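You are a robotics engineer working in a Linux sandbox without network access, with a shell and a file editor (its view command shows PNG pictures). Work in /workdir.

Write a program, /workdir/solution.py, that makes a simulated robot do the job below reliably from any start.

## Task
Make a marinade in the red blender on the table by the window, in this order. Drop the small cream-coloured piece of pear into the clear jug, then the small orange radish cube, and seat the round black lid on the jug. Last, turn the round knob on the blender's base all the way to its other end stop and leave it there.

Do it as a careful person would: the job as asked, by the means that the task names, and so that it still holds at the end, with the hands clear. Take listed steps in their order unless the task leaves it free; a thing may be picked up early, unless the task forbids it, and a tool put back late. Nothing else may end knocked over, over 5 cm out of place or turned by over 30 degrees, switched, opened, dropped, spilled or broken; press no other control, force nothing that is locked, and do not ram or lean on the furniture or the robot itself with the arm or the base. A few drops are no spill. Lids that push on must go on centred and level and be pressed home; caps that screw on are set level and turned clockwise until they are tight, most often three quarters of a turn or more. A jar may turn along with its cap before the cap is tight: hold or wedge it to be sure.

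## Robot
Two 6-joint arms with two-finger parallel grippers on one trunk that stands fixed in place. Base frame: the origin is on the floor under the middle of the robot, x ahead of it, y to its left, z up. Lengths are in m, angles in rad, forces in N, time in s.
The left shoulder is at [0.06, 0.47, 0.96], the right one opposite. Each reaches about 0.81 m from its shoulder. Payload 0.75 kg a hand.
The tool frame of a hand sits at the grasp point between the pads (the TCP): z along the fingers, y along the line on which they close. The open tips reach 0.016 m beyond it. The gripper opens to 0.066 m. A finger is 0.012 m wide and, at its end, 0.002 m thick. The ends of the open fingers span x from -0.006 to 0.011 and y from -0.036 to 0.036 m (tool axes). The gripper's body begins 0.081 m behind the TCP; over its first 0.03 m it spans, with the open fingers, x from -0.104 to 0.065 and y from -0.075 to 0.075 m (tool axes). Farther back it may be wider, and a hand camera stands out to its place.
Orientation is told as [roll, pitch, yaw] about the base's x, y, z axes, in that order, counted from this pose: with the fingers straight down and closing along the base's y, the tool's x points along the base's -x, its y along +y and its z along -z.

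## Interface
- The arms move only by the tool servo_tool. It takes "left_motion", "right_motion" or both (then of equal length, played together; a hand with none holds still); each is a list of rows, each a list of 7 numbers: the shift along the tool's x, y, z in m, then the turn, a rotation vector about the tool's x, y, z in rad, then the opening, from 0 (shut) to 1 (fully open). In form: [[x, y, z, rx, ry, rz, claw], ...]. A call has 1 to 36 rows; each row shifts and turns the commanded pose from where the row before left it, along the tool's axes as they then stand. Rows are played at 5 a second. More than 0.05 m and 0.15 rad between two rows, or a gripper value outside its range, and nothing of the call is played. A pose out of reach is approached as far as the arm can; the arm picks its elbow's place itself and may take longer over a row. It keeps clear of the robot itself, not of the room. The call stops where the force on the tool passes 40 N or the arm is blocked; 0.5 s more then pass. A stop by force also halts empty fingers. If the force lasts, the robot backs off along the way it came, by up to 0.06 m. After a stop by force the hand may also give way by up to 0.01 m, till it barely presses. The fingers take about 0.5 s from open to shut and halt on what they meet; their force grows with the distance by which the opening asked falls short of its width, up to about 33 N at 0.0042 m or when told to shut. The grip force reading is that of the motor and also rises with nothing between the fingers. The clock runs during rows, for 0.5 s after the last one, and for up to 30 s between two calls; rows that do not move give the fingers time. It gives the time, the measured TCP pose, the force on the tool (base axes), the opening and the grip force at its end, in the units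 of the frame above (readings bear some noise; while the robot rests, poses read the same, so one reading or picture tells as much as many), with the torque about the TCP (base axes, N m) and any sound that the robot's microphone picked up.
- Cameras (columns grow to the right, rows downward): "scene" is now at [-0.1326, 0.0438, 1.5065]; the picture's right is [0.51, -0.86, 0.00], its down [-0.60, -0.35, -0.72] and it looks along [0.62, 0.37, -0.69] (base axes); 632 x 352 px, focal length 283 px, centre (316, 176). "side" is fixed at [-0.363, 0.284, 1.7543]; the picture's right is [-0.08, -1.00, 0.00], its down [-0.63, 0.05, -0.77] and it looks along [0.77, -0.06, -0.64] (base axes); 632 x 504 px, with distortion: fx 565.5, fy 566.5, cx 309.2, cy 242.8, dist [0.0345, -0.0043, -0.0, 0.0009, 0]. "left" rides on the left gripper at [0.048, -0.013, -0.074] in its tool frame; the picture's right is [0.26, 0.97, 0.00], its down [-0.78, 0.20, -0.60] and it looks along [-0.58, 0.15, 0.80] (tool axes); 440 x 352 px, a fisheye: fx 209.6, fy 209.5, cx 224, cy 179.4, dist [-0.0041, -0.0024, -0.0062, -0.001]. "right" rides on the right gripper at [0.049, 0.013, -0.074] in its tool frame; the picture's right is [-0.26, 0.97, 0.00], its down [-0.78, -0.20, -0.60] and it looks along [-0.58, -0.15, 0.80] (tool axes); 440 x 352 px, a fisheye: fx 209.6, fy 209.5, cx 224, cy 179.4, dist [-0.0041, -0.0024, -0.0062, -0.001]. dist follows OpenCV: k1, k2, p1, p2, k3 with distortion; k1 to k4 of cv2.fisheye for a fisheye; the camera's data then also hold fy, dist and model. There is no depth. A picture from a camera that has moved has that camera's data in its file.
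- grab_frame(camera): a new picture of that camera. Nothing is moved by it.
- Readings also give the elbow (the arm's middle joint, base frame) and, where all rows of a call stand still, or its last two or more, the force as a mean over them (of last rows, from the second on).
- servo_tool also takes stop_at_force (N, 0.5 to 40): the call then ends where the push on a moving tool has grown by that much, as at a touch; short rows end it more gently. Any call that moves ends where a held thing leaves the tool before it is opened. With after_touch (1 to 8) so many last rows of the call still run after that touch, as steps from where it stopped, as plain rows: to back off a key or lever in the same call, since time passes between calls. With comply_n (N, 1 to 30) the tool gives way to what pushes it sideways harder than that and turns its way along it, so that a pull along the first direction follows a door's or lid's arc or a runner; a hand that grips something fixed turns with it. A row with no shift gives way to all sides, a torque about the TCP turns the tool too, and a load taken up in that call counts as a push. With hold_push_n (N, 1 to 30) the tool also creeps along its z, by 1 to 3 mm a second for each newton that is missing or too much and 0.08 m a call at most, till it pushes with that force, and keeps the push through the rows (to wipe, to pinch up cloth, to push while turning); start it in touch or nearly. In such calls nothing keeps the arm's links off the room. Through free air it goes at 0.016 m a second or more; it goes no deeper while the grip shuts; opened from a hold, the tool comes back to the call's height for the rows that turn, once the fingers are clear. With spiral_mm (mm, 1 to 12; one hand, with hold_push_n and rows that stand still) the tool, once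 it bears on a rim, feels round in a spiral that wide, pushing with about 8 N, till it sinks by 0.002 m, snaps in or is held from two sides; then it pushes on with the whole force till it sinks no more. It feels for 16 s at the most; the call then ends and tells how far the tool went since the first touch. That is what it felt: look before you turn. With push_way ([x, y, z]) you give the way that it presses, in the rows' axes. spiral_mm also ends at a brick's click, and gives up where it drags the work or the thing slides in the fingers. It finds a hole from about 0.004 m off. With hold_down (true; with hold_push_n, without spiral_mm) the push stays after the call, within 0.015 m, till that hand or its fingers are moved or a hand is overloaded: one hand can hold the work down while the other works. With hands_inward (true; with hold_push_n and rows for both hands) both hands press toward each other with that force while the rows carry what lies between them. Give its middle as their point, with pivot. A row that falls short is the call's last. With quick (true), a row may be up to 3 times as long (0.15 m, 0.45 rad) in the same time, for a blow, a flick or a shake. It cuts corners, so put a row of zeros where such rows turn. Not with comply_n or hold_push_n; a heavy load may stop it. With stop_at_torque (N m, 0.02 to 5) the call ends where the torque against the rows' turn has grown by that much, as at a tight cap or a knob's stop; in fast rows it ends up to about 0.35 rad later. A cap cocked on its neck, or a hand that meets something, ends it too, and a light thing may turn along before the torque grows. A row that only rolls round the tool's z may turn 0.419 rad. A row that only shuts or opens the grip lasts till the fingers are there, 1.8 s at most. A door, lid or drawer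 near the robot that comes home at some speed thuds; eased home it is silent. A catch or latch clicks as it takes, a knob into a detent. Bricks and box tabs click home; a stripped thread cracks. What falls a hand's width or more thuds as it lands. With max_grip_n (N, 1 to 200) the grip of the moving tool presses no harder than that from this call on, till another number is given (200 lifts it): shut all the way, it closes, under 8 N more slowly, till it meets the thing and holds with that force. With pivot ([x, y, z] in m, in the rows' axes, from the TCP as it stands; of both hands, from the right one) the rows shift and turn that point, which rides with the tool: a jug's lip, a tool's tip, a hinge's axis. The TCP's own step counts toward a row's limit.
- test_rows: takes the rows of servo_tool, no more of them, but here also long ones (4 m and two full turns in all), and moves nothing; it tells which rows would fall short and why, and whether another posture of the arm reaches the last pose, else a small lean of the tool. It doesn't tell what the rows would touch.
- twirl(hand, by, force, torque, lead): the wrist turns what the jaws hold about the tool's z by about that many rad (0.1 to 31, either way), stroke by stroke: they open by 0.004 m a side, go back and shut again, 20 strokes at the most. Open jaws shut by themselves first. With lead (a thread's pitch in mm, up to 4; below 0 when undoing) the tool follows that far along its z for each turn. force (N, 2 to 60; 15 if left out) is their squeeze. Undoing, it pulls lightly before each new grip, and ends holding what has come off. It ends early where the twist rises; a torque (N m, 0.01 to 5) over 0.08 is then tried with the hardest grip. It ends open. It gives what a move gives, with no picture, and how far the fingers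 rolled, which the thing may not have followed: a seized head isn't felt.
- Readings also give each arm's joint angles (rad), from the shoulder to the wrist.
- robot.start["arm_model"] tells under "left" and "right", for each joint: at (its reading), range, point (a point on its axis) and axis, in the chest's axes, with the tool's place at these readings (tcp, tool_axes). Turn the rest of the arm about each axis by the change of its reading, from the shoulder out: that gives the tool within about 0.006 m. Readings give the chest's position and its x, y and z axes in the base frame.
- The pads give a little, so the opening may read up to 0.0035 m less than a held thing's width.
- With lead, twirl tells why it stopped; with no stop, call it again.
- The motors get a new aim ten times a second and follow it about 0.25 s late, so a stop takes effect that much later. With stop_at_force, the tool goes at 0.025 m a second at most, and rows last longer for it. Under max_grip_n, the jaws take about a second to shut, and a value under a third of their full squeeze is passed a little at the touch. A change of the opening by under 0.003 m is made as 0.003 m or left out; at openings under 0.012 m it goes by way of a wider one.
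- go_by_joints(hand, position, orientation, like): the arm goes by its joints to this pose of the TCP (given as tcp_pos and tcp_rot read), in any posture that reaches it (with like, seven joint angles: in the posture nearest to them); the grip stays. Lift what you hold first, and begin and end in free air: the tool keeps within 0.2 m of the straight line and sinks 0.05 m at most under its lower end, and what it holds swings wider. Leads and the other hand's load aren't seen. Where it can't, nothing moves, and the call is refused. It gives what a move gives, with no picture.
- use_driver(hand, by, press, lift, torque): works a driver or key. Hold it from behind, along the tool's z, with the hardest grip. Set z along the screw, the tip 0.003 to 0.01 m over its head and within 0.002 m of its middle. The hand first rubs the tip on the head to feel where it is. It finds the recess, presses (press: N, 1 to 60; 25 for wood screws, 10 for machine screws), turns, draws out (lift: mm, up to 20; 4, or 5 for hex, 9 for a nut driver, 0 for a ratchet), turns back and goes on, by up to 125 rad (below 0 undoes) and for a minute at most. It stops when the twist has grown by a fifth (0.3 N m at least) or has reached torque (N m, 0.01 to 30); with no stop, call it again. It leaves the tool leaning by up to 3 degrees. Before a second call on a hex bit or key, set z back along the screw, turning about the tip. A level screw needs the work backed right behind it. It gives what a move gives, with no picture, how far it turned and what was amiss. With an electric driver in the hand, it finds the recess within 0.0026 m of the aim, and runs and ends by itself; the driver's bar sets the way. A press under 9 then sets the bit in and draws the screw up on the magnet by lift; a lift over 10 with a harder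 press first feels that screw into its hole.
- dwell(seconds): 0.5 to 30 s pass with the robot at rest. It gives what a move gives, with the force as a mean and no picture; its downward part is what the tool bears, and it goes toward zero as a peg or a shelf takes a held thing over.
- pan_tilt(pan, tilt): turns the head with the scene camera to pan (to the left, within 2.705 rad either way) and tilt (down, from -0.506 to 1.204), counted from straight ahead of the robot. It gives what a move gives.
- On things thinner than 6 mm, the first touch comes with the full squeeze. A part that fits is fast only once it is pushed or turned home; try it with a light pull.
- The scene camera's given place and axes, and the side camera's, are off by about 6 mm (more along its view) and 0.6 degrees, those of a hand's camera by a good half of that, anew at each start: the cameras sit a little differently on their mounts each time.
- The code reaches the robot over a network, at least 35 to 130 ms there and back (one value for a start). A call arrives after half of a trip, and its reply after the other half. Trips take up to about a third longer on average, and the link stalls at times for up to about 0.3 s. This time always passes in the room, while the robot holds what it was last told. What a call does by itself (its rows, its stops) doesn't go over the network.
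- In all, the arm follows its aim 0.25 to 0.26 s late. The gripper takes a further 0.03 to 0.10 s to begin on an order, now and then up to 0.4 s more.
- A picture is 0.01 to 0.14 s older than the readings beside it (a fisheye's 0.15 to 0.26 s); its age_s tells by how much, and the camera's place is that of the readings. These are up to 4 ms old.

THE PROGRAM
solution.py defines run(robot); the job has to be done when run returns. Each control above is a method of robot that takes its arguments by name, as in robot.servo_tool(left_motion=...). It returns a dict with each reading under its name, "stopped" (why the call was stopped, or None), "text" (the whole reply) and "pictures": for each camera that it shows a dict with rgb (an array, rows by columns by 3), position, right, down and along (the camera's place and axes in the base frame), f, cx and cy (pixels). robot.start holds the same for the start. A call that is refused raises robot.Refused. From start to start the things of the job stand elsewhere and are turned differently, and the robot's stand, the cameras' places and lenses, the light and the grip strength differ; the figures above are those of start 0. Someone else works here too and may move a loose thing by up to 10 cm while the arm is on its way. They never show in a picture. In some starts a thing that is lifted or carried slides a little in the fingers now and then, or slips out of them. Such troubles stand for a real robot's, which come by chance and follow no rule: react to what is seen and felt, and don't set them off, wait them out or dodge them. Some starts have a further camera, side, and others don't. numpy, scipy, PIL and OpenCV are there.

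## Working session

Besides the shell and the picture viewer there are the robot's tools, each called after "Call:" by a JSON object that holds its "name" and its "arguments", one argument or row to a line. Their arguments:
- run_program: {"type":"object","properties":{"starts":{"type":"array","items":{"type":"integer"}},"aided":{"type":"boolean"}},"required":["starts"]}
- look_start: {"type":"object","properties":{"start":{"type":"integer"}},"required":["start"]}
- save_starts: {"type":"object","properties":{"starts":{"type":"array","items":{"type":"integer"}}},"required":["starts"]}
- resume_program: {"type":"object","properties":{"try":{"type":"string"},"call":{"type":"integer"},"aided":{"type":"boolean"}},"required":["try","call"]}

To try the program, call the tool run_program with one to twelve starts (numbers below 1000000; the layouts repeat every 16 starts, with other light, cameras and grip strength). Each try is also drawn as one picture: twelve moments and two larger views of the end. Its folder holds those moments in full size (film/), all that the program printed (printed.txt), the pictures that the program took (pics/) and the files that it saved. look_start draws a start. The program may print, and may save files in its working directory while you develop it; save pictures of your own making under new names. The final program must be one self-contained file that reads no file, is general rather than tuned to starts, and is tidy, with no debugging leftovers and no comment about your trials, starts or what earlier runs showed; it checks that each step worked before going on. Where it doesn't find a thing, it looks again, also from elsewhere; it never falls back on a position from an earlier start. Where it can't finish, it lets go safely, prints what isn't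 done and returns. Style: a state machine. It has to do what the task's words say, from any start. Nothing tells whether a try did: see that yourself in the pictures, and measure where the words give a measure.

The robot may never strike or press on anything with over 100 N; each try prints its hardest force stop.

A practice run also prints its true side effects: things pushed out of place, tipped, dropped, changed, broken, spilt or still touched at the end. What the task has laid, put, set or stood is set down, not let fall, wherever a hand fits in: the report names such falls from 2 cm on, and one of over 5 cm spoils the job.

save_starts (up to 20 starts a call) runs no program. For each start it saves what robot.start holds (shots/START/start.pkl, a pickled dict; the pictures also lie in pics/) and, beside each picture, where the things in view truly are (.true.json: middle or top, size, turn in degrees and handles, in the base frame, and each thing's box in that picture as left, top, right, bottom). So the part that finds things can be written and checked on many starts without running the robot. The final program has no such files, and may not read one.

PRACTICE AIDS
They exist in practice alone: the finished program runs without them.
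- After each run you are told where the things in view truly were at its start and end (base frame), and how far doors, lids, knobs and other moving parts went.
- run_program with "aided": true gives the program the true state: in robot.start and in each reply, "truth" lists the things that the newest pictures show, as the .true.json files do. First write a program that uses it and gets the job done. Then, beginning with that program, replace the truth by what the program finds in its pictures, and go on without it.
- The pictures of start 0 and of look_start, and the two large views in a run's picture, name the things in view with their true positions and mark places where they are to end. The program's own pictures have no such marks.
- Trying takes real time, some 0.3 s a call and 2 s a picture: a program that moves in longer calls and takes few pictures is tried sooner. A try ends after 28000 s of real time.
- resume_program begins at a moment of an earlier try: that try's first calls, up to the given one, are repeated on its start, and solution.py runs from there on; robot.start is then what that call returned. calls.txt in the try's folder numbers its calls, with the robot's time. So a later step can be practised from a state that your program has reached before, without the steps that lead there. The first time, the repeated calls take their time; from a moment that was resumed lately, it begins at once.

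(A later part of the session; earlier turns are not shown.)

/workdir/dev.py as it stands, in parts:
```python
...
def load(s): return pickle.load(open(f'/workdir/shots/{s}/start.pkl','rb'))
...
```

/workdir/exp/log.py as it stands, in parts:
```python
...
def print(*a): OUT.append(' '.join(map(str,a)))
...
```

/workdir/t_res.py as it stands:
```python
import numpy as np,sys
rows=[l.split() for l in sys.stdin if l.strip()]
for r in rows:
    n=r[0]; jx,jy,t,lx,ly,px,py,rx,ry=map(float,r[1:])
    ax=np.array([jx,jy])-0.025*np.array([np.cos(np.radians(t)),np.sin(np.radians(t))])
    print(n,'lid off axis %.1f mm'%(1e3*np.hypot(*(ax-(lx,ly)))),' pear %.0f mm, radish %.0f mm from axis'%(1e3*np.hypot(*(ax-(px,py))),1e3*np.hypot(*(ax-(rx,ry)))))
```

View /workdir/runs/045_start209/film.png

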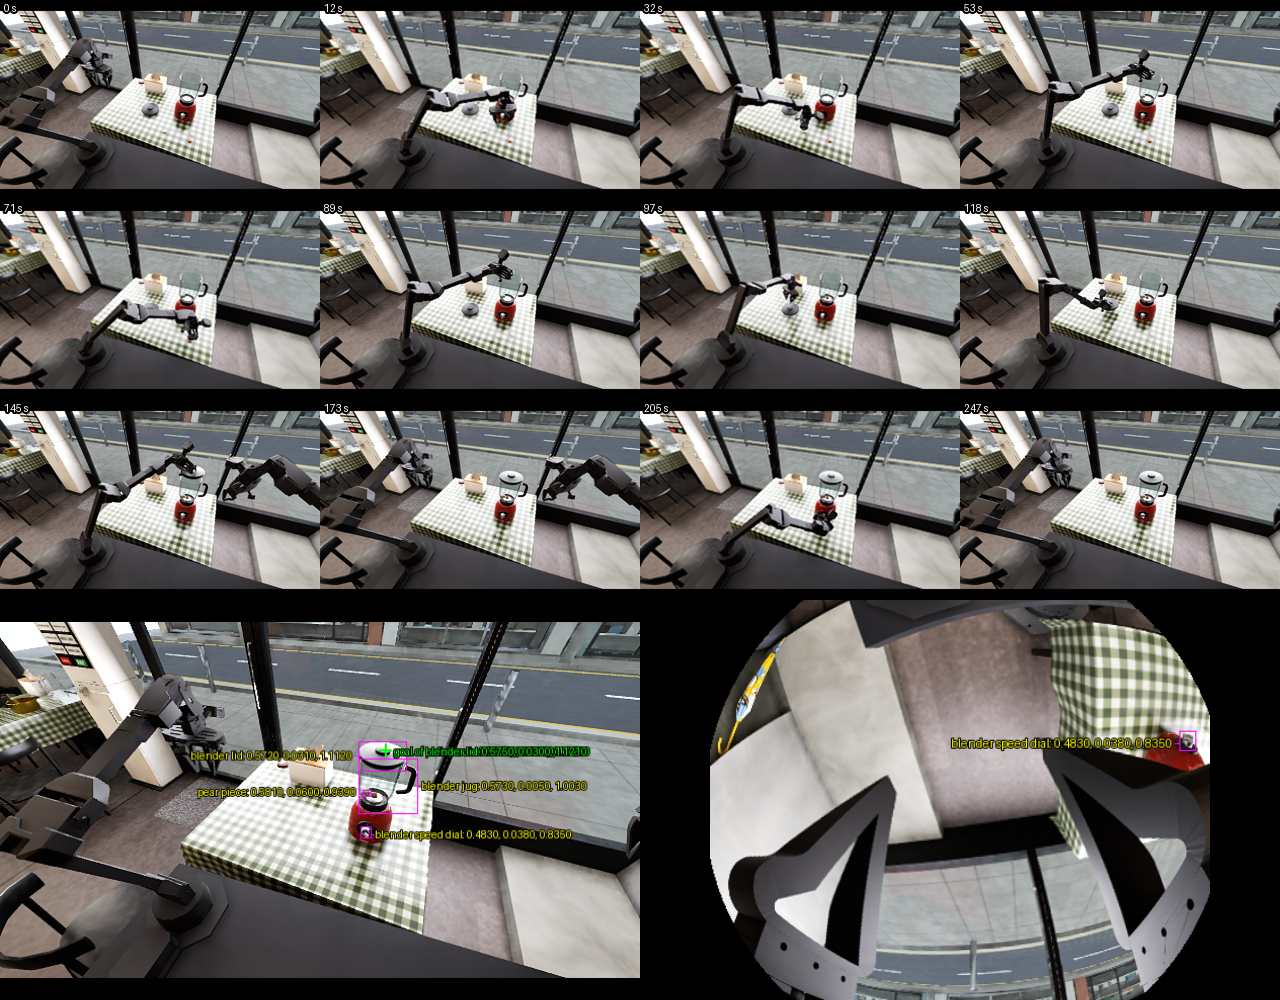

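View /workdir/runs/045_start218/film.png

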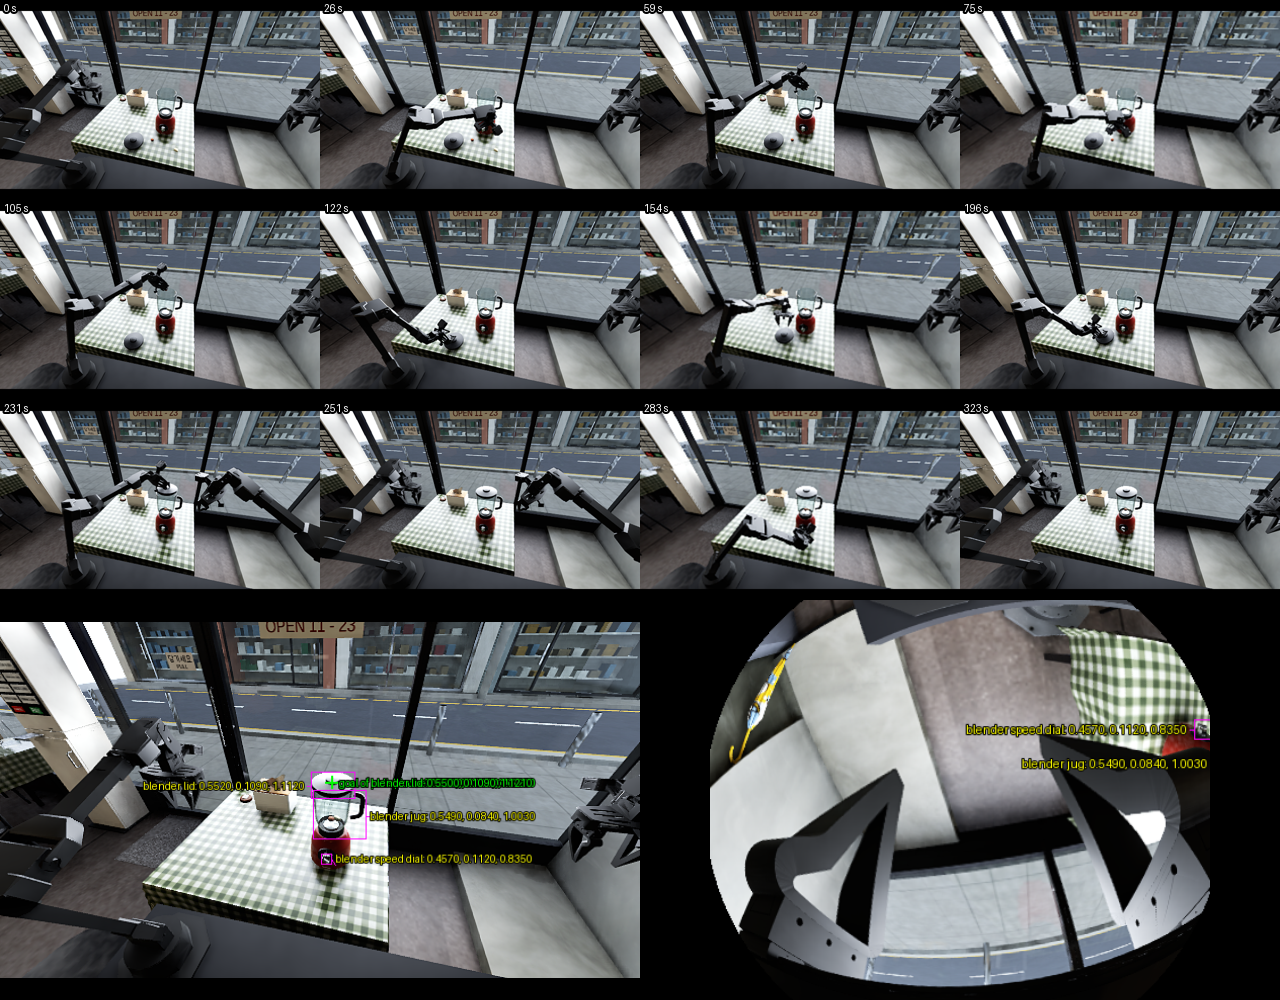

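```bash
cd /workdir && ls shots/0 shots/0/pics; python3 - <<'EOF'
import json,glob
f=sorted(glob.glob('shots/0/**/*scene*.true.json',recursive=True))[0]
print(json.dumps(json.load(open(f)))[:2500])
EOF
```

```text
shots/0:
pics
start.pkl

shots/0/pics:
000_left.json
000_left.png
000_left.true.json
000_right.json
000_right.png
000_right.true.json
000_scene.json
000_scene.png
000_scene.true.json
000_side.json
000_side.png
000_side.true.json
{"time_s": 0.0, "things": [{"name": "pear piece", "centre": [0.291, 0.122, 0.759], "size": [0.03, 0.022, 0.018], "yaw": -16.0, "tilt": 0, "foot_top_z": [0.75, 0.768], "box": [362, 264, 373, 275]}, {"name": "blender jug", "centre": [0.511, 0.121, 1.003], "size": [0.19, 0.136, 0.205], "yaw": -85.0, "tilt": 0, "foot_top_z": [0.9, 1.105], "handles": [[0.519, 0.039, 1.027]], "box": [376, 114, 452, 198]}, {"name": "radish cube", "centre": [0.362, 0.113, 0.76], "size": [0.022, 0.022, 0.02], "yaw": 23.0, "tilt": 0, "foot_top_z": [0.75, 0.77], "box": [376, 248, 383, 256]}, {"name": "blender lid", "centre": [0.354, 0.336, 0.769], "size": [0.148, 0.144, 0.039], "yaw": 72.0, "tilt": 0, "foot_top_z": [0.75, 0.789], "handles": [[0.354, 0.336, 0.783]], "box": [292, 204, 337, 242]}, {"name": "blender speed dial", "centre": [0.416, 0.137, 0.835], "handles": [[0.417, 0.137, 0.835]], "moves": "turns", "axis": [0.99, 0.1, -0.06], "pivot": [0.427, 0.138, 0.834], "now": 0.0, "shut_open": [0.0, 120.0], "box": [377, 214, 389, 228]}]}
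```

Call:
{"name": "run_program", "arguments": {
  "starts": [220,221,222,223,1004,1005,1006,1007,2006,3004,4001,5008]
}}

```text
start 220: the program ran to its end; ended at 292 s after 171 calls; force stops 0; side effects: none; picture: runs/046_start220/film.png
truly, at the start (base frame, m): pear piece middle [0.265, 0.507, 0.759], turned 8.0 degrees; blender jug middle [0.434, 0.48, 1.003], turned -84.0 degrees; radish cube middle [0.292, 0.398, 0.76], turned -161.0 degrees; blender lid middle [0.28, 0.807, 0.769], turned 28.0 degrees; blender speed dial middle [0.339, 0.495, 0.835], turned to 0.0 degrees (shut 0.0, open 120.0); blender middle [0.431, 0.505, 0.825], turned -84.0 degrees
truly, at the end (base frame, m): pear piece middle [0.453, 0.532, 0.936], turned -42.0 degrees; blender jug middle [0.434, 0.48, 1.003], turned -84.0 degrees; radish cube middle [0.446, 0.503, 0.941], turned -60.0 degrees; blender lid middle [0.433, 0.506, 1.112], turned -22.0 degrees; blender speed dial middle [0.339, 0.496, 0.835], turned to 120.0 degrees (shut 0.0, open 120.0)
truly, parts that move: blender speed dial turns from 0 (shut) to 120 (open) degrees: 0 at the start, 0 to 120 on the way, 120 at the end; blender drive turns from 0 (shut) to 180 (open) degrees: 0 at the start, 0 to 0 on the way, 0 at the end
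The job is done.

start 221: the program ran to its end; ended at 309 s after 196 calls; force stops 0; side effects: none; picture: runs/046_start221/film.png
truly, at the start (base frame, m): pear piece middle [0.314, 0.184, 0.759], turned -122.0 degrees; blender jug middle [0.433, 0.107, 1.003], turned -91.0 degrees; radish cube middle [0.301, 0.003, 0.76], turned -153.0 degrees; blender lid middle [0.363, 0.407, 0.769], turned -34.0 degrees; blender speed dial middle [0.341, 0.133, 0.835], turned to 0.0 degrees (shut 0.0, open 120.0); blender drive middle [0.434, 0.132, 0.896], turned to 0.0 degrees (shut 0.0, open 180.0)
truly, at the end (base frame, m): pear piece middle [0.463, 0.154, 0.94], turned 27.0 degrees; blender jug middle [0.433, 0.107, 1.003], turned -91.0 degrees; radish cube middle [0.465, 0.117, 0.936], turned -113.0 degrees; blender lid middle [0.434, 0.134, 1.112], turned -71.0 degrees; blender speed dial middle [0.341, 0.133, 0.835], turned to 120.0 degrees (shut 0.0, open 120.0); blender drive middle [0.434, 0.132, 0.896], turned to 93775.0 degrees (shut 0.0, open 180.0)
truly, parts that move: blender speed dial turns from 0 (shut) to 120 (open) degrees: 0 at the start, 0 to 120 on the way, 120 at the end; blender drive turns from 0 (shut) to 180 (open) degrees: 0 at the start, 0 to 93775 on the way, 93775 at the end
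pick_lid: the fingers have missed the lid's handle
The job is done.

start 222: the program ran to its end; ended at 246 s after 160 calls; force stops 0; side effects: none; picture: runs/046_start222/film.png
truly, at the start (base frame, m): pear piece middle [0.294, 0.059, 0.759], turned -31.0 degrees; blender jug middle [0.47, 0.106, 1.003], turned -88.0 degrees; radish cube middle [0.36, 0.032, 0.76], turned 96.0 degrees; blender lid middle [0.472, 0.354, 0.769], turned 42.0 degrees; blender speed dial middle [0.376, 0.129, 0.835], turned to 0.0 degrees (shut 0.0, open 120.0)
truly, at the end (base frame, m): pear piece middle [0.504, 0.12, 0.94], turned -116.0 degrees; blender jug middle [0.47, 0.106, 1.003], turned -88.0 degrees; radish cube middle [0.483, 0.126, 0.941], turned 154.0 degrees; blender lid middle [0.468, 0.129, 1.112], turned 18.0 degrees; blender speed dial middle [0.376, 0.129, 0.835], turned to 120.0 degrees (shut 0.0, open 120.0)
truly, parts that move: blender speed dial turns from 0 (shut) to 120 (open) degrees: 0 at the start, 0 to 120 on the way, 120 at the end; blender drive turns from 0 (shut) to 180 (open) degrees: 0 at the start, 0 to 0 on the way, 0 at the end; window table call bell button slides from 0 (shut) to 2 (open) mm: -0 at the start, -0 to -0 on the way, -0 at the end
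The job is done.

start 223: the program ran to its end; ended at 249 s after 158 calls; force stops 0; side effects: none; picture: runs/046_start223/film.png
truly, at the start (base frame, m): pear piece middle [0.476, -0.32, 0.759], turned 166.0 degrees; blender jug middle [0.435, -0.571, 1.003], turned 175.0 degrees; radish cube middle [0.387, -0.304, 0.76], turned 160.0 degrees; blender lid middle [0.715, -0.434, 0.769], turned 87.0 degrees; blender speed dial middle [0.467, -0.48, 0.835], turned to 0.0 degrees (shut 0.0, open 120.0); blender drive middle [0.46, -0.573, 0.896], turned to 0.0 degrees (shut 0.0, open 180.0); blender middle [0.46, -0.573, 0.825], turned 175.0 degrees
truly, at the end (base frame, m): pear piece middle [0.492, -0.571, 0.938], turned -176.0 degrees; blender jug middle [0.435, -0.571, 1.003], turned 176.0 degrees; radish cube middle [0.459, -0.577, 0.943], turned 89.0 degrees; blender lid middle [0.458, -0.574, 1.112], turned 85.0 degrees; blender speed dial middle [0.467, -0.48, 0.835], turned to 120.0 degrees (shut 0.0, open 120.0); blender drive middle [0.46, -0.573, 0.896], turned to 115739.8 degrees (shut 0.0, open 180.0)
truly, parts that move: blender speed dial turns from 0 (shut) to 120 (open) degrees: 0 at the start, 0 to 120 on the way, 120 at the end; blender drive turns from 0 (shut) to 180 (open) degrees: 0 at the start, 0 to 115740 on the way, 115740 at the end
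The job is done.

start 1004: the program ran to its end; ended at 280 s after 161 calls; force stops 0; side effects: none; picture: runs/046_start1004/film.png
truly, at the start (base frame, m): pear piece middle [0.265, 0.507, 0.759], turned 8.0 degrees; blender jug middle [0.434, 0.48, 1.003], turned -84.0 degrees; radish cube middle [0.292, 0.398, 0.76], turned -161.0 degrees; blender lid middle [0.28, 0.807, 0.769], turned 28.0 degrees; blender speed dial middle [0.339, 0.495, 0.835], turned to 0.0 degrees (shut 0.0, open 120.0); blender middle [0.431, 0.505, 0.825], turned -84.0 degrees
truly, at the end (base frame, m): pear piece middle [0.437, 0.544, 0.94], turned 78.0 degrees; blender jug middle [0.433, 0.481, 1.003], turned -85.0 degrees; radish cube middle [0.464, 0.511, 0.937], turned -80.0 degrees; blender lid middle [0.432, 0.507, 1.112], turned -18.0 degrees; blender speed dial middle [0.339, 0.497, 0.835], turned to 120.0 degrees (shut 0.0, open 120.0)
truly, parts that move: blender speed dial turns from 0 (shut) to 120 (open) degrees: 0 at the start, 0 to 120 on the way, 120 at the end; blender drive turns from 0 (shut) to 180 (open) degrees: 0 at the start, 0 to 0 on the way, 0 at the end
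The job is done.

start 1005: the program ran to its end; ended at 260 s after 153 calls; force stops 0; side effects: none; picture: runs/046_start1005/film.png
truly, at the start (base frame, m): pear piece middle [0.314, 0.184, 0.759], turned -122.0 degrees; blender jug middle [0.433, 0.107, 1.003], turned -91.0 degrees; radish cube middle [0.301, 0.003, 0.76], turned -153.0 degrees; blender lid middle [0.363, 0.407, 0.769], turned -34.0 degrees; blender speed dial middle [0.341, 0.133, 0.835], turned to 0.0 degrees (shut 0.0, open 120.0); blender drive middle [0.434, 0.132, 0.896], turned to 0.0 degrees (shut 0.0, open 180.0)
truly, at the end (base frame, m): pear piece middle [0.469, 0.148, 0.939], turned 23.0 degrees; blender jug middle [0.433, 0.106, 1.003], turned -90.0 degrees; radish cube middle [0.455, 0.122, 0.94], turned -115.0 degrees; blender lid middle [0.434, 0.129, 1.112], turned -63.0 degrees; blender speed dial middle [0.341, 0.132, 0.835], turned to 120.0 degrees (shut 0.0, open 120.0)
truly, parts that move: blender speed dial turns from 0 (shut) to 120 (open) degrees: 0 at the start, 0 to 120 on the way, 120 at the end; blender drive turns from 0 (shut) to 180 (open) degrees: 0 at the start, 0 to 0 on the way, 0 at the end
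The job is done.

start 1006: the program ran to its end; ended at 242 s after 162 calls; force stops 0; side effects: none; picture: runs/046_start1006/film.png
truly, at the start (base frame, m): pear piece middle [0.294, 0.059, 0.759], turned -31.0 degrees; blender jug middle [0.47, 0.106, 1.003], turned -88.0 degrees; radish cube middle [0.36, 0.032, 0.76], turned 96.0 degrees; blender lid middle [0.472, 0.354, 0.769], turned 42.0 degrees; blender speed dial middle [0.376, 0.129, 0.835], turned to 0.0 degrees (shut 0.0, open 120.0)
truly, at the end (base frame, m): pear piece middle [0.494, 0.101, 0.941], turned 132.0 degrees; blender jug middle [0.47, 0.106, 1.003], turned -88.0 degrees; radish cube middle [0.486, 0.126, 0.941], turned 133.0 degrees; blender lid middle [0.472, 0.131, 1.112], turned 14.0 degrees; blender speed dial middle [0.376, 0.129, 0.835], turned to 120.0 degrees (shut 0.0, open 120.0)
truly, parts that move: blender speed dial turns from 0 (shut) to 120 (open) degrees: 0 at the start, 0 to 120 on the way, 120 at the end; blender drive turns from 0 (shut) to 180 (open) degrees: 0 at the start, 0 to 59033.8 on the way, 59033.8 at the end; window table call bell button slides from 0 (shut) to 2 (open) mm: -0 at the start, -0 to -0 on the way, -0 at the end
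The job is done.

start 1007: the program ran to its end; ended at 270 s after 178 calls; force stops 0; side effects: none; picture: runs/046_start1007/film.png
truly, at the start (base frame, m): pear piece middle [0.476, -0.32, 0.759], turned 166.0 degrees; blender jug middle [0.435, -0.571, 1.003], turned 175.0 degrees; radish cube middle [0.387, -0.304, 0.76], turned 160.0 degrees; blender lid middle [0.715, -0.434, 0.769], turned 87.0 degrees; blender speed dial middle [0.467, -0.48, 0.835], turned to 0.0 degrees (shut 0.0, open 120.0); blender middle [0.46, -0.573, 0.825], turned 175.0 degrees
truly, at the end (base frame, m): pear piece middle [0.476, -0.599, 0.938], turned 171.0 degrees; blender jug middle [0.435, -0.57, 1.003], turned 176.0 degrees; radish cube middle [0.496, -0.578, 0.937], turned 79.0 degrees; blender lid middle [0.461, -0.571, 1.112], turned 84.0 degrees; blender speed dial middle [0.467, -0.48, 0.835], turned to 120.0 degrees (shut 0.0, open 120.0); blender drive middle [0.46, -0.572, 0.896], turned to 118390.6 degrees (shut 0.0, open 180.0)
truly, parts that move: blender speed dial turns from 0 (shut) to 120 (open) degrees: 0 at the start, 0 to 120 on the way, 120 at the end; blender drive turns from 0 (shut) to 180 (open) degrees: 0 at the start, 0 to 118391 on the way, 118391 at the end
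The job is done.

start 2006: the program ran to its end; ended at 445 s after 260 calls; force stops 0; side effects: none; picture: runs/046_start2006/film.png
truly, at the start (base frame, m): pear piece middle [0.469, -0.013, 0.759], turned -15.0 degrees; blender jug middle [0.579, -0.14, 1.003], turned -137.0 degrees; radish cube middle [0.534, 0.026, 0.76], turned 9.0 degrees; blender lid middle [0.658, 0.151, 0.769], turned -65.0 degrees; blender speed dial middle [0.535, -0.055, 0.835], turned to 0.0 degrees (shut 0.0, open 120.0)
truly, at the end (base frame, m): pear piece middle [0.628, -0.132, 0.938], turned -145.0 degrees; blender jug middle [0.579, -0.14, 1.003], turned -138.0 degrees; radish cube middle [0.592, -0.092, 0.933], turned -1.0 degrees; blender lid middle [0.594, -0.122, 1.112], turned -112.0 degrees; blender speed dial middle [0.535, -0.055, 0.835], turned to 120.0 degrees (shut 0.0, open 120.0)
truly, parts that move: blender speed dial turns from 0 (shut) to 120 (open) degrees: 0 at the start, 0 to 120 on the way, 120 at the end
pick_lid: the left hand has lost what it held
The job is done.

start 3004: the program ran to its end; ended at 316 s after 195 calls; force stops 0; side effects: none; picture: runs/046_start3004/film.png
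truly, at the start (base frame, m): pear piece middle [0.265, 0.507, 0.759], turned 8.0 degrees; blender jug middle [0.434, 0.48, 1.003], turned -84.0 degrees; radish cube middle [0.292, 0.398, 0.76], turned -161.0 degrees; blender lid middle [0.28, 0.807, 0.769], turned 28.0 degrees; blender speed dial middle [0.339, 0.495, 0.835], turned to 0.0 degrees (shut 0.0, open 120.0); blender middle [0.431, 0.505, 0.825], turned -84.0 degrees
truly, at the end (base frame, m): pear piece middle [0.444, 0.542, 0.94], turned 72.0 degrees; blender jug middle [0.433, 0.481, 1.003], turned -85.0 degrees; radish cube middle [0.464, 0.519, 0.936], turned -66.0 degrees; blender lid middle [0.433, 0.508, 1.112], turned -18.0 degrees; blender speed dial middle [0.339, 0.496, 0.835], turned to 120.0 degrees (shut 0.0, open 120.0)
truly, parts that move: blender speed dial turns from 0 (shut) to 120 (open) degrees: 0 at the start, 0 to 120 on the way, 120 at the end; blender drive turns from 0 (shut) to 180 (open) degrees: 0 at the start, 0 to 0 on the way, 0 at the end
The job is done.

start 4001: the program ran to its end; ended at 242 s after 158 calls; force stops 1, the hardest at 40 N; side effects: none; picture: runs/046_start4001/film.png
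truly, at the start (base frame, m): pear piece middle [0.365, 0.144, 0.759], turned 101.0 degrees; blender jug middle [0.573, 0.006, 1.003], turned -95.0 degrees; radish cube middle [0.34, -0.041, 0.76], turned 114.0 degrees; blender lid middle [0.543, 0.317, 0.769], turned 179.0 degrees; blender speed dial middle [0.483, 0.038, 0.835], turned to 0.0 degrees (shut 0.0, open 120.0)
truly, at the end (base frame, m): pear piece middle [0.592, 0.058, 0.938], turned -121.0 degrees; blender jug middle [0.573, 0.006, 1.003], turned -95.0 degrees; radish cube middle [0.564, 0.036, 0.943], turned -11.0 degrees; blender lid middle [0.574, 0.033, 1.112], turned 156.0 degrees; blender speed dial middle [0.483, 0.038, 0.835], turned to 120.0 degrees (shut 0.0, open 120.0)
truly, parts that move: blender speed dial turns from 0 (shut) to 120 (open) degrees: 0 at the start, 0 to 120 on the way, 120 at the end; blender drive turns from 0 (shut) to 180 (open) degrees: 0 at the start, 0 to 62371 on the way, 62371 at the end
The job is done.

start 5008: the program ran to its end; ended at 256 s after 162 calls; force stops 0; side effects: none; picture: runs/046_start5008/film.png
truly, at the start (base frame, m): pear piece middle [0.291, 0.122, 0.759], turned -16.0 degrees; blender jug middle [0.511, 0.121, 1.003], turned -85.0 degrees; radish cube middle [0.362, 0.113, 0.76], turned 23.0 degrees; blender lid middle [0.354, 0.336, 0.769], turned 72.0 degrees; blender speed dial middle [0.416, 0.137, 0.835], turned to 0.0 degrees (shut 0.0, open 120.0)
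truly, at the end (base frame, m): pear piece middle [0.542, 0.128, 0.943], turned 126.0 degrees; blender jug middle [0.511, 0.121, 1.003], turned -84.0 degrees; radish cube middle [0.5, 0.18, 0.936], turned -82.0 degrees; blender lid middle [0.507, 0.148, 1.112], turned 61.0 degrees; blender speed dial middle [0.416, 0.137, 0.835], turned to 120.0 degrees (shut 0.0, open 120.0)
truly, parts that move: blender speed dial turns from 0 (shut) to 120 (open) degrees: 0 at the start, 0 to 120 on the way, 120 at the end; blender drive turns from 0 (shut) to 180 (open) degrees: 0 at the start, 0 to 74302.6 on the way, 74302.6 at the end
The job is done.
```

```bash
cd /workdir; python3 t_res.py <<'EOF'
220 .434 .48 -84 .433 .506 .453 .532 .446 .503
221 .433 .107 -91 .434 .134 .463 .154 .465 .117
222 .47 .106 -88 .468 .129 .504 .12 .483 .126
223 .435 -.571 176 .458 -.574 .492 -.571 .459 -.577
1004 .433 .481 -85 .432 .507 .437 .544 .464 .511
1005 .433 .106 -90 .434 .129 .469 .148 .455 .122
1006 .47 .106 -88 .472 .131 .494 .101 .486 .126
1007 .435 -.57 176 .461 -.571 .476 -.599 .496 -.578
2006 .579 -.14 -138 .594 -.122 .628 -.132 .592 -.092
3004 .433 .481 -85 .433 .508 .444 .542 .464 .519
4001 .573 .006 -95 .574 .033 .592 .058 .564 .036
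5008 .511 .121 -84 .507 .148 .542 .128 .5 .18
EOF
cmp solution.py runs/046_start220/solution.py && cmp solution.py runs/045_start208/solution.py && echo "same file as tested"; grep -H . runs/04[56]_*/printed.txt | grep -v "job is done"; ls runs/046_start221/pics | tr '\n' ' '
```

```text
220 lid off axis 2.0 mm  pear 35 mm, radish 15 mm from axis
221 lid off axis 2.1 mm  pear 37 mm, radish 35 mm from axis
222 lid off axis 2.3 mm  pear 37 mm, radish 15 mm from axis
223 lid off axis 2.3 mm  pear 32 mm, radish 4 mm from axis
1004 lid off axis 1.6 mm  pear 39 mm, radish 34 mm from axis
1005 lid off axis 2.2 mm  pear 40 mm, radish 24 mm from axis
1006 lid off axis 2.9 mm  pear 39 mm, radish 18 mm from axis
1007 lid off axis 1.3 mm  pear 32 mm, radish 37 mm from axis
2006 lid off axis 3.8 mm  pear 32 mm, radish 32 mm from axis
3004 lid off axis 3.0 mm  pear 38 mm, radish 36 mm from axis
4001 lid off axis 2.4 mm  pear 32 mm, radish 12 mm from axis
5008 lid off axis 2.5 mm  pear 38 mm, radish 35 mm from axis
same file as tested
runs/045_start211/printed.txt:pick_lid: the left hand has lost what it held
runs/045_start218/printed.txt:carry_lid: the left hand has lost what it held
runs/045_start218/printed.txt:pick_lid: the left hand has lost what it held
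runs/045_start219/printed.txt:pick_lid: the left hand has lost what it held
runs/046_start2006/printed.txt:pick_lid: the left hand has lost what it held
runs/046_start221/printed.txt:pick_lid: the fingers have missed the lid's handle
000_left.json 000_left.png 000_right.json 000_right.png 000_scene.json 000_scene.png 000_side.json 000_side.png 001_scene.json 001_scene.png 002_scene.json 002_scene.png 006_left.json 006_left.png 010_left.json 010_left.png 015_left.json 015_left.png 016_scene.json 016_scene.png 022_left.json 022_left.png 028_left.json 028_left.png 029_scene.json 029_scene.png 033_left.json 033_left.png 039_left.json 039_left.png 050_scene.json 050_scene.png 051_scene.json 051_scene.png 054_scene.json 054_scene.png 055_scene.json 055_scene.png 056_scene.json 056_scene.png 062_left.json 062_left.png 068_left.json 068_left.png 085_scene.json 085_scene.png 086_scene.json 086_scene.png 089_scene.json 089_scene.png 090_scene.json 090_scene.png 091_scene.json 091_scene.png 096_left.json 096_left.png 100_left.json 100_left.png 101_scene.json 101_scene.png 118_scene.json 118_scene.png 119_scene.json 119_scene.png 122_left.json 122_left.png 128_left.json 128_left.png 129_scene.json 129_scene.png 140_scene.json 140_scene.png 147_left.json 147_left.png 152_right.json 152_right.png 153_scene.json 153_scene.png 154_scene.json 154_scene.png 157_left.json 157_left.png 159_right.json 159_right.png 160_scene.json 160_scene.png 168_left.json 168_left.png 178_right.json 178_right.png 179_scene.json 179_scene.png 180_scene.json 180_scene.png 184_scene.json 184_scene.png 189_left.json 189_left.png 190_scene.json 190_scene.png 194_left.json 194_left.png 203_left.json 203_left.png 213_left.json 213_left.png 217_left.json 217_left.png 218_scene.json 218_scene.png 
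```

View /workdir/runs/046_start221/film.png

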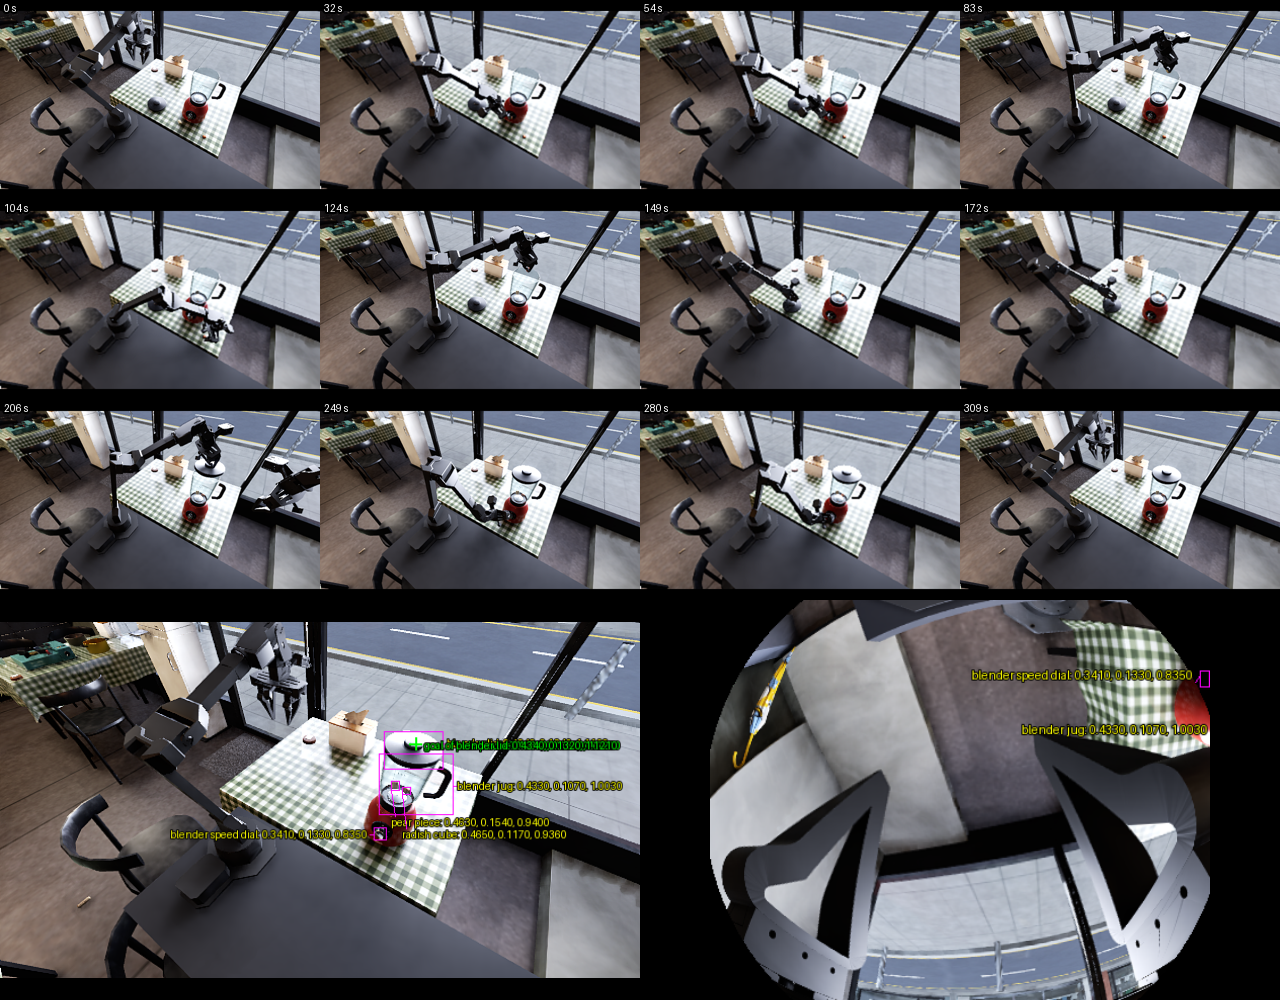

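View /workdir/runs/046_start2006/film.png

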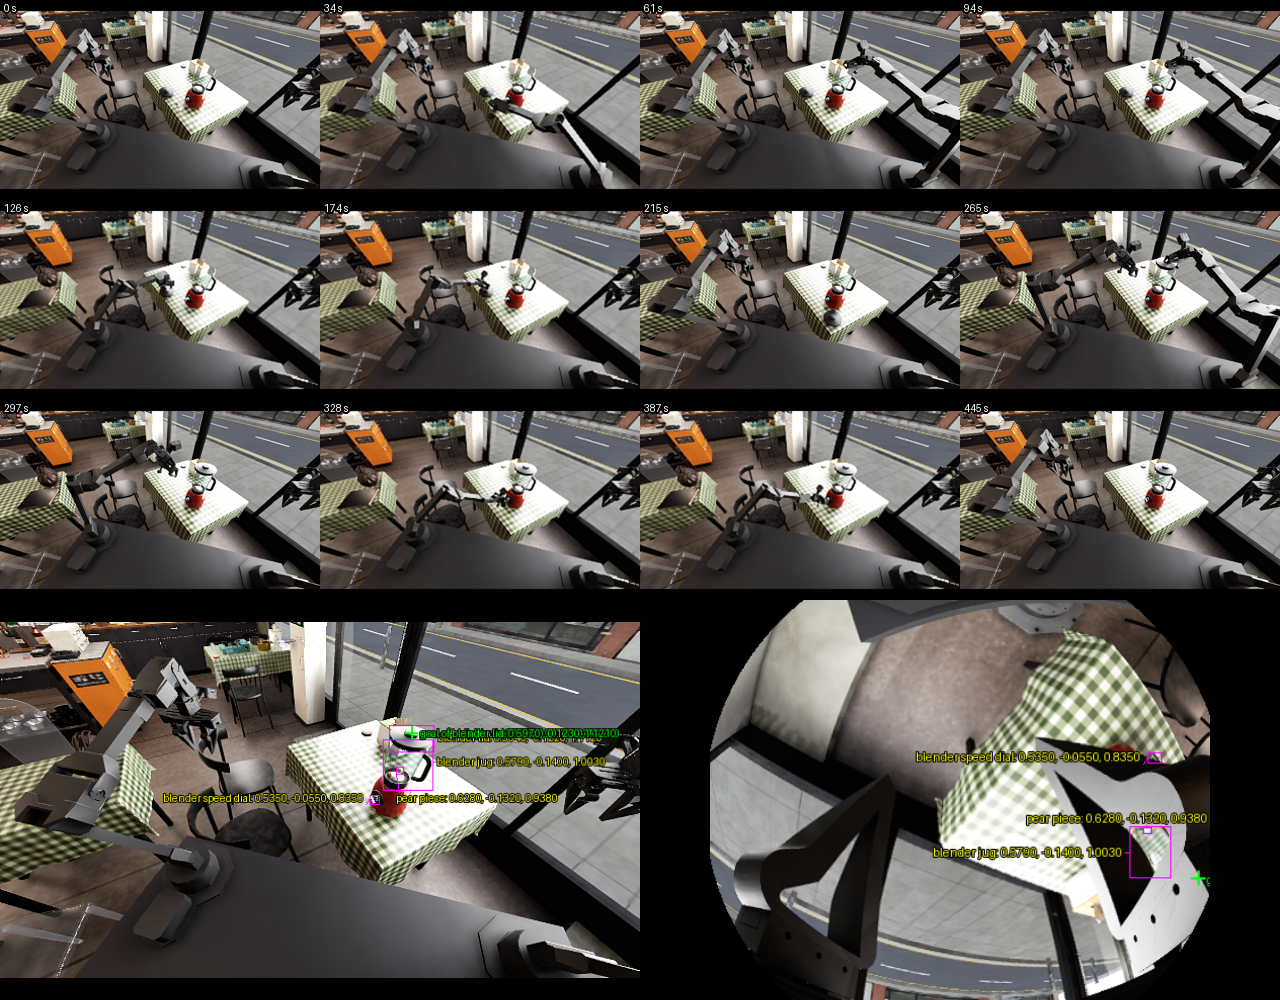

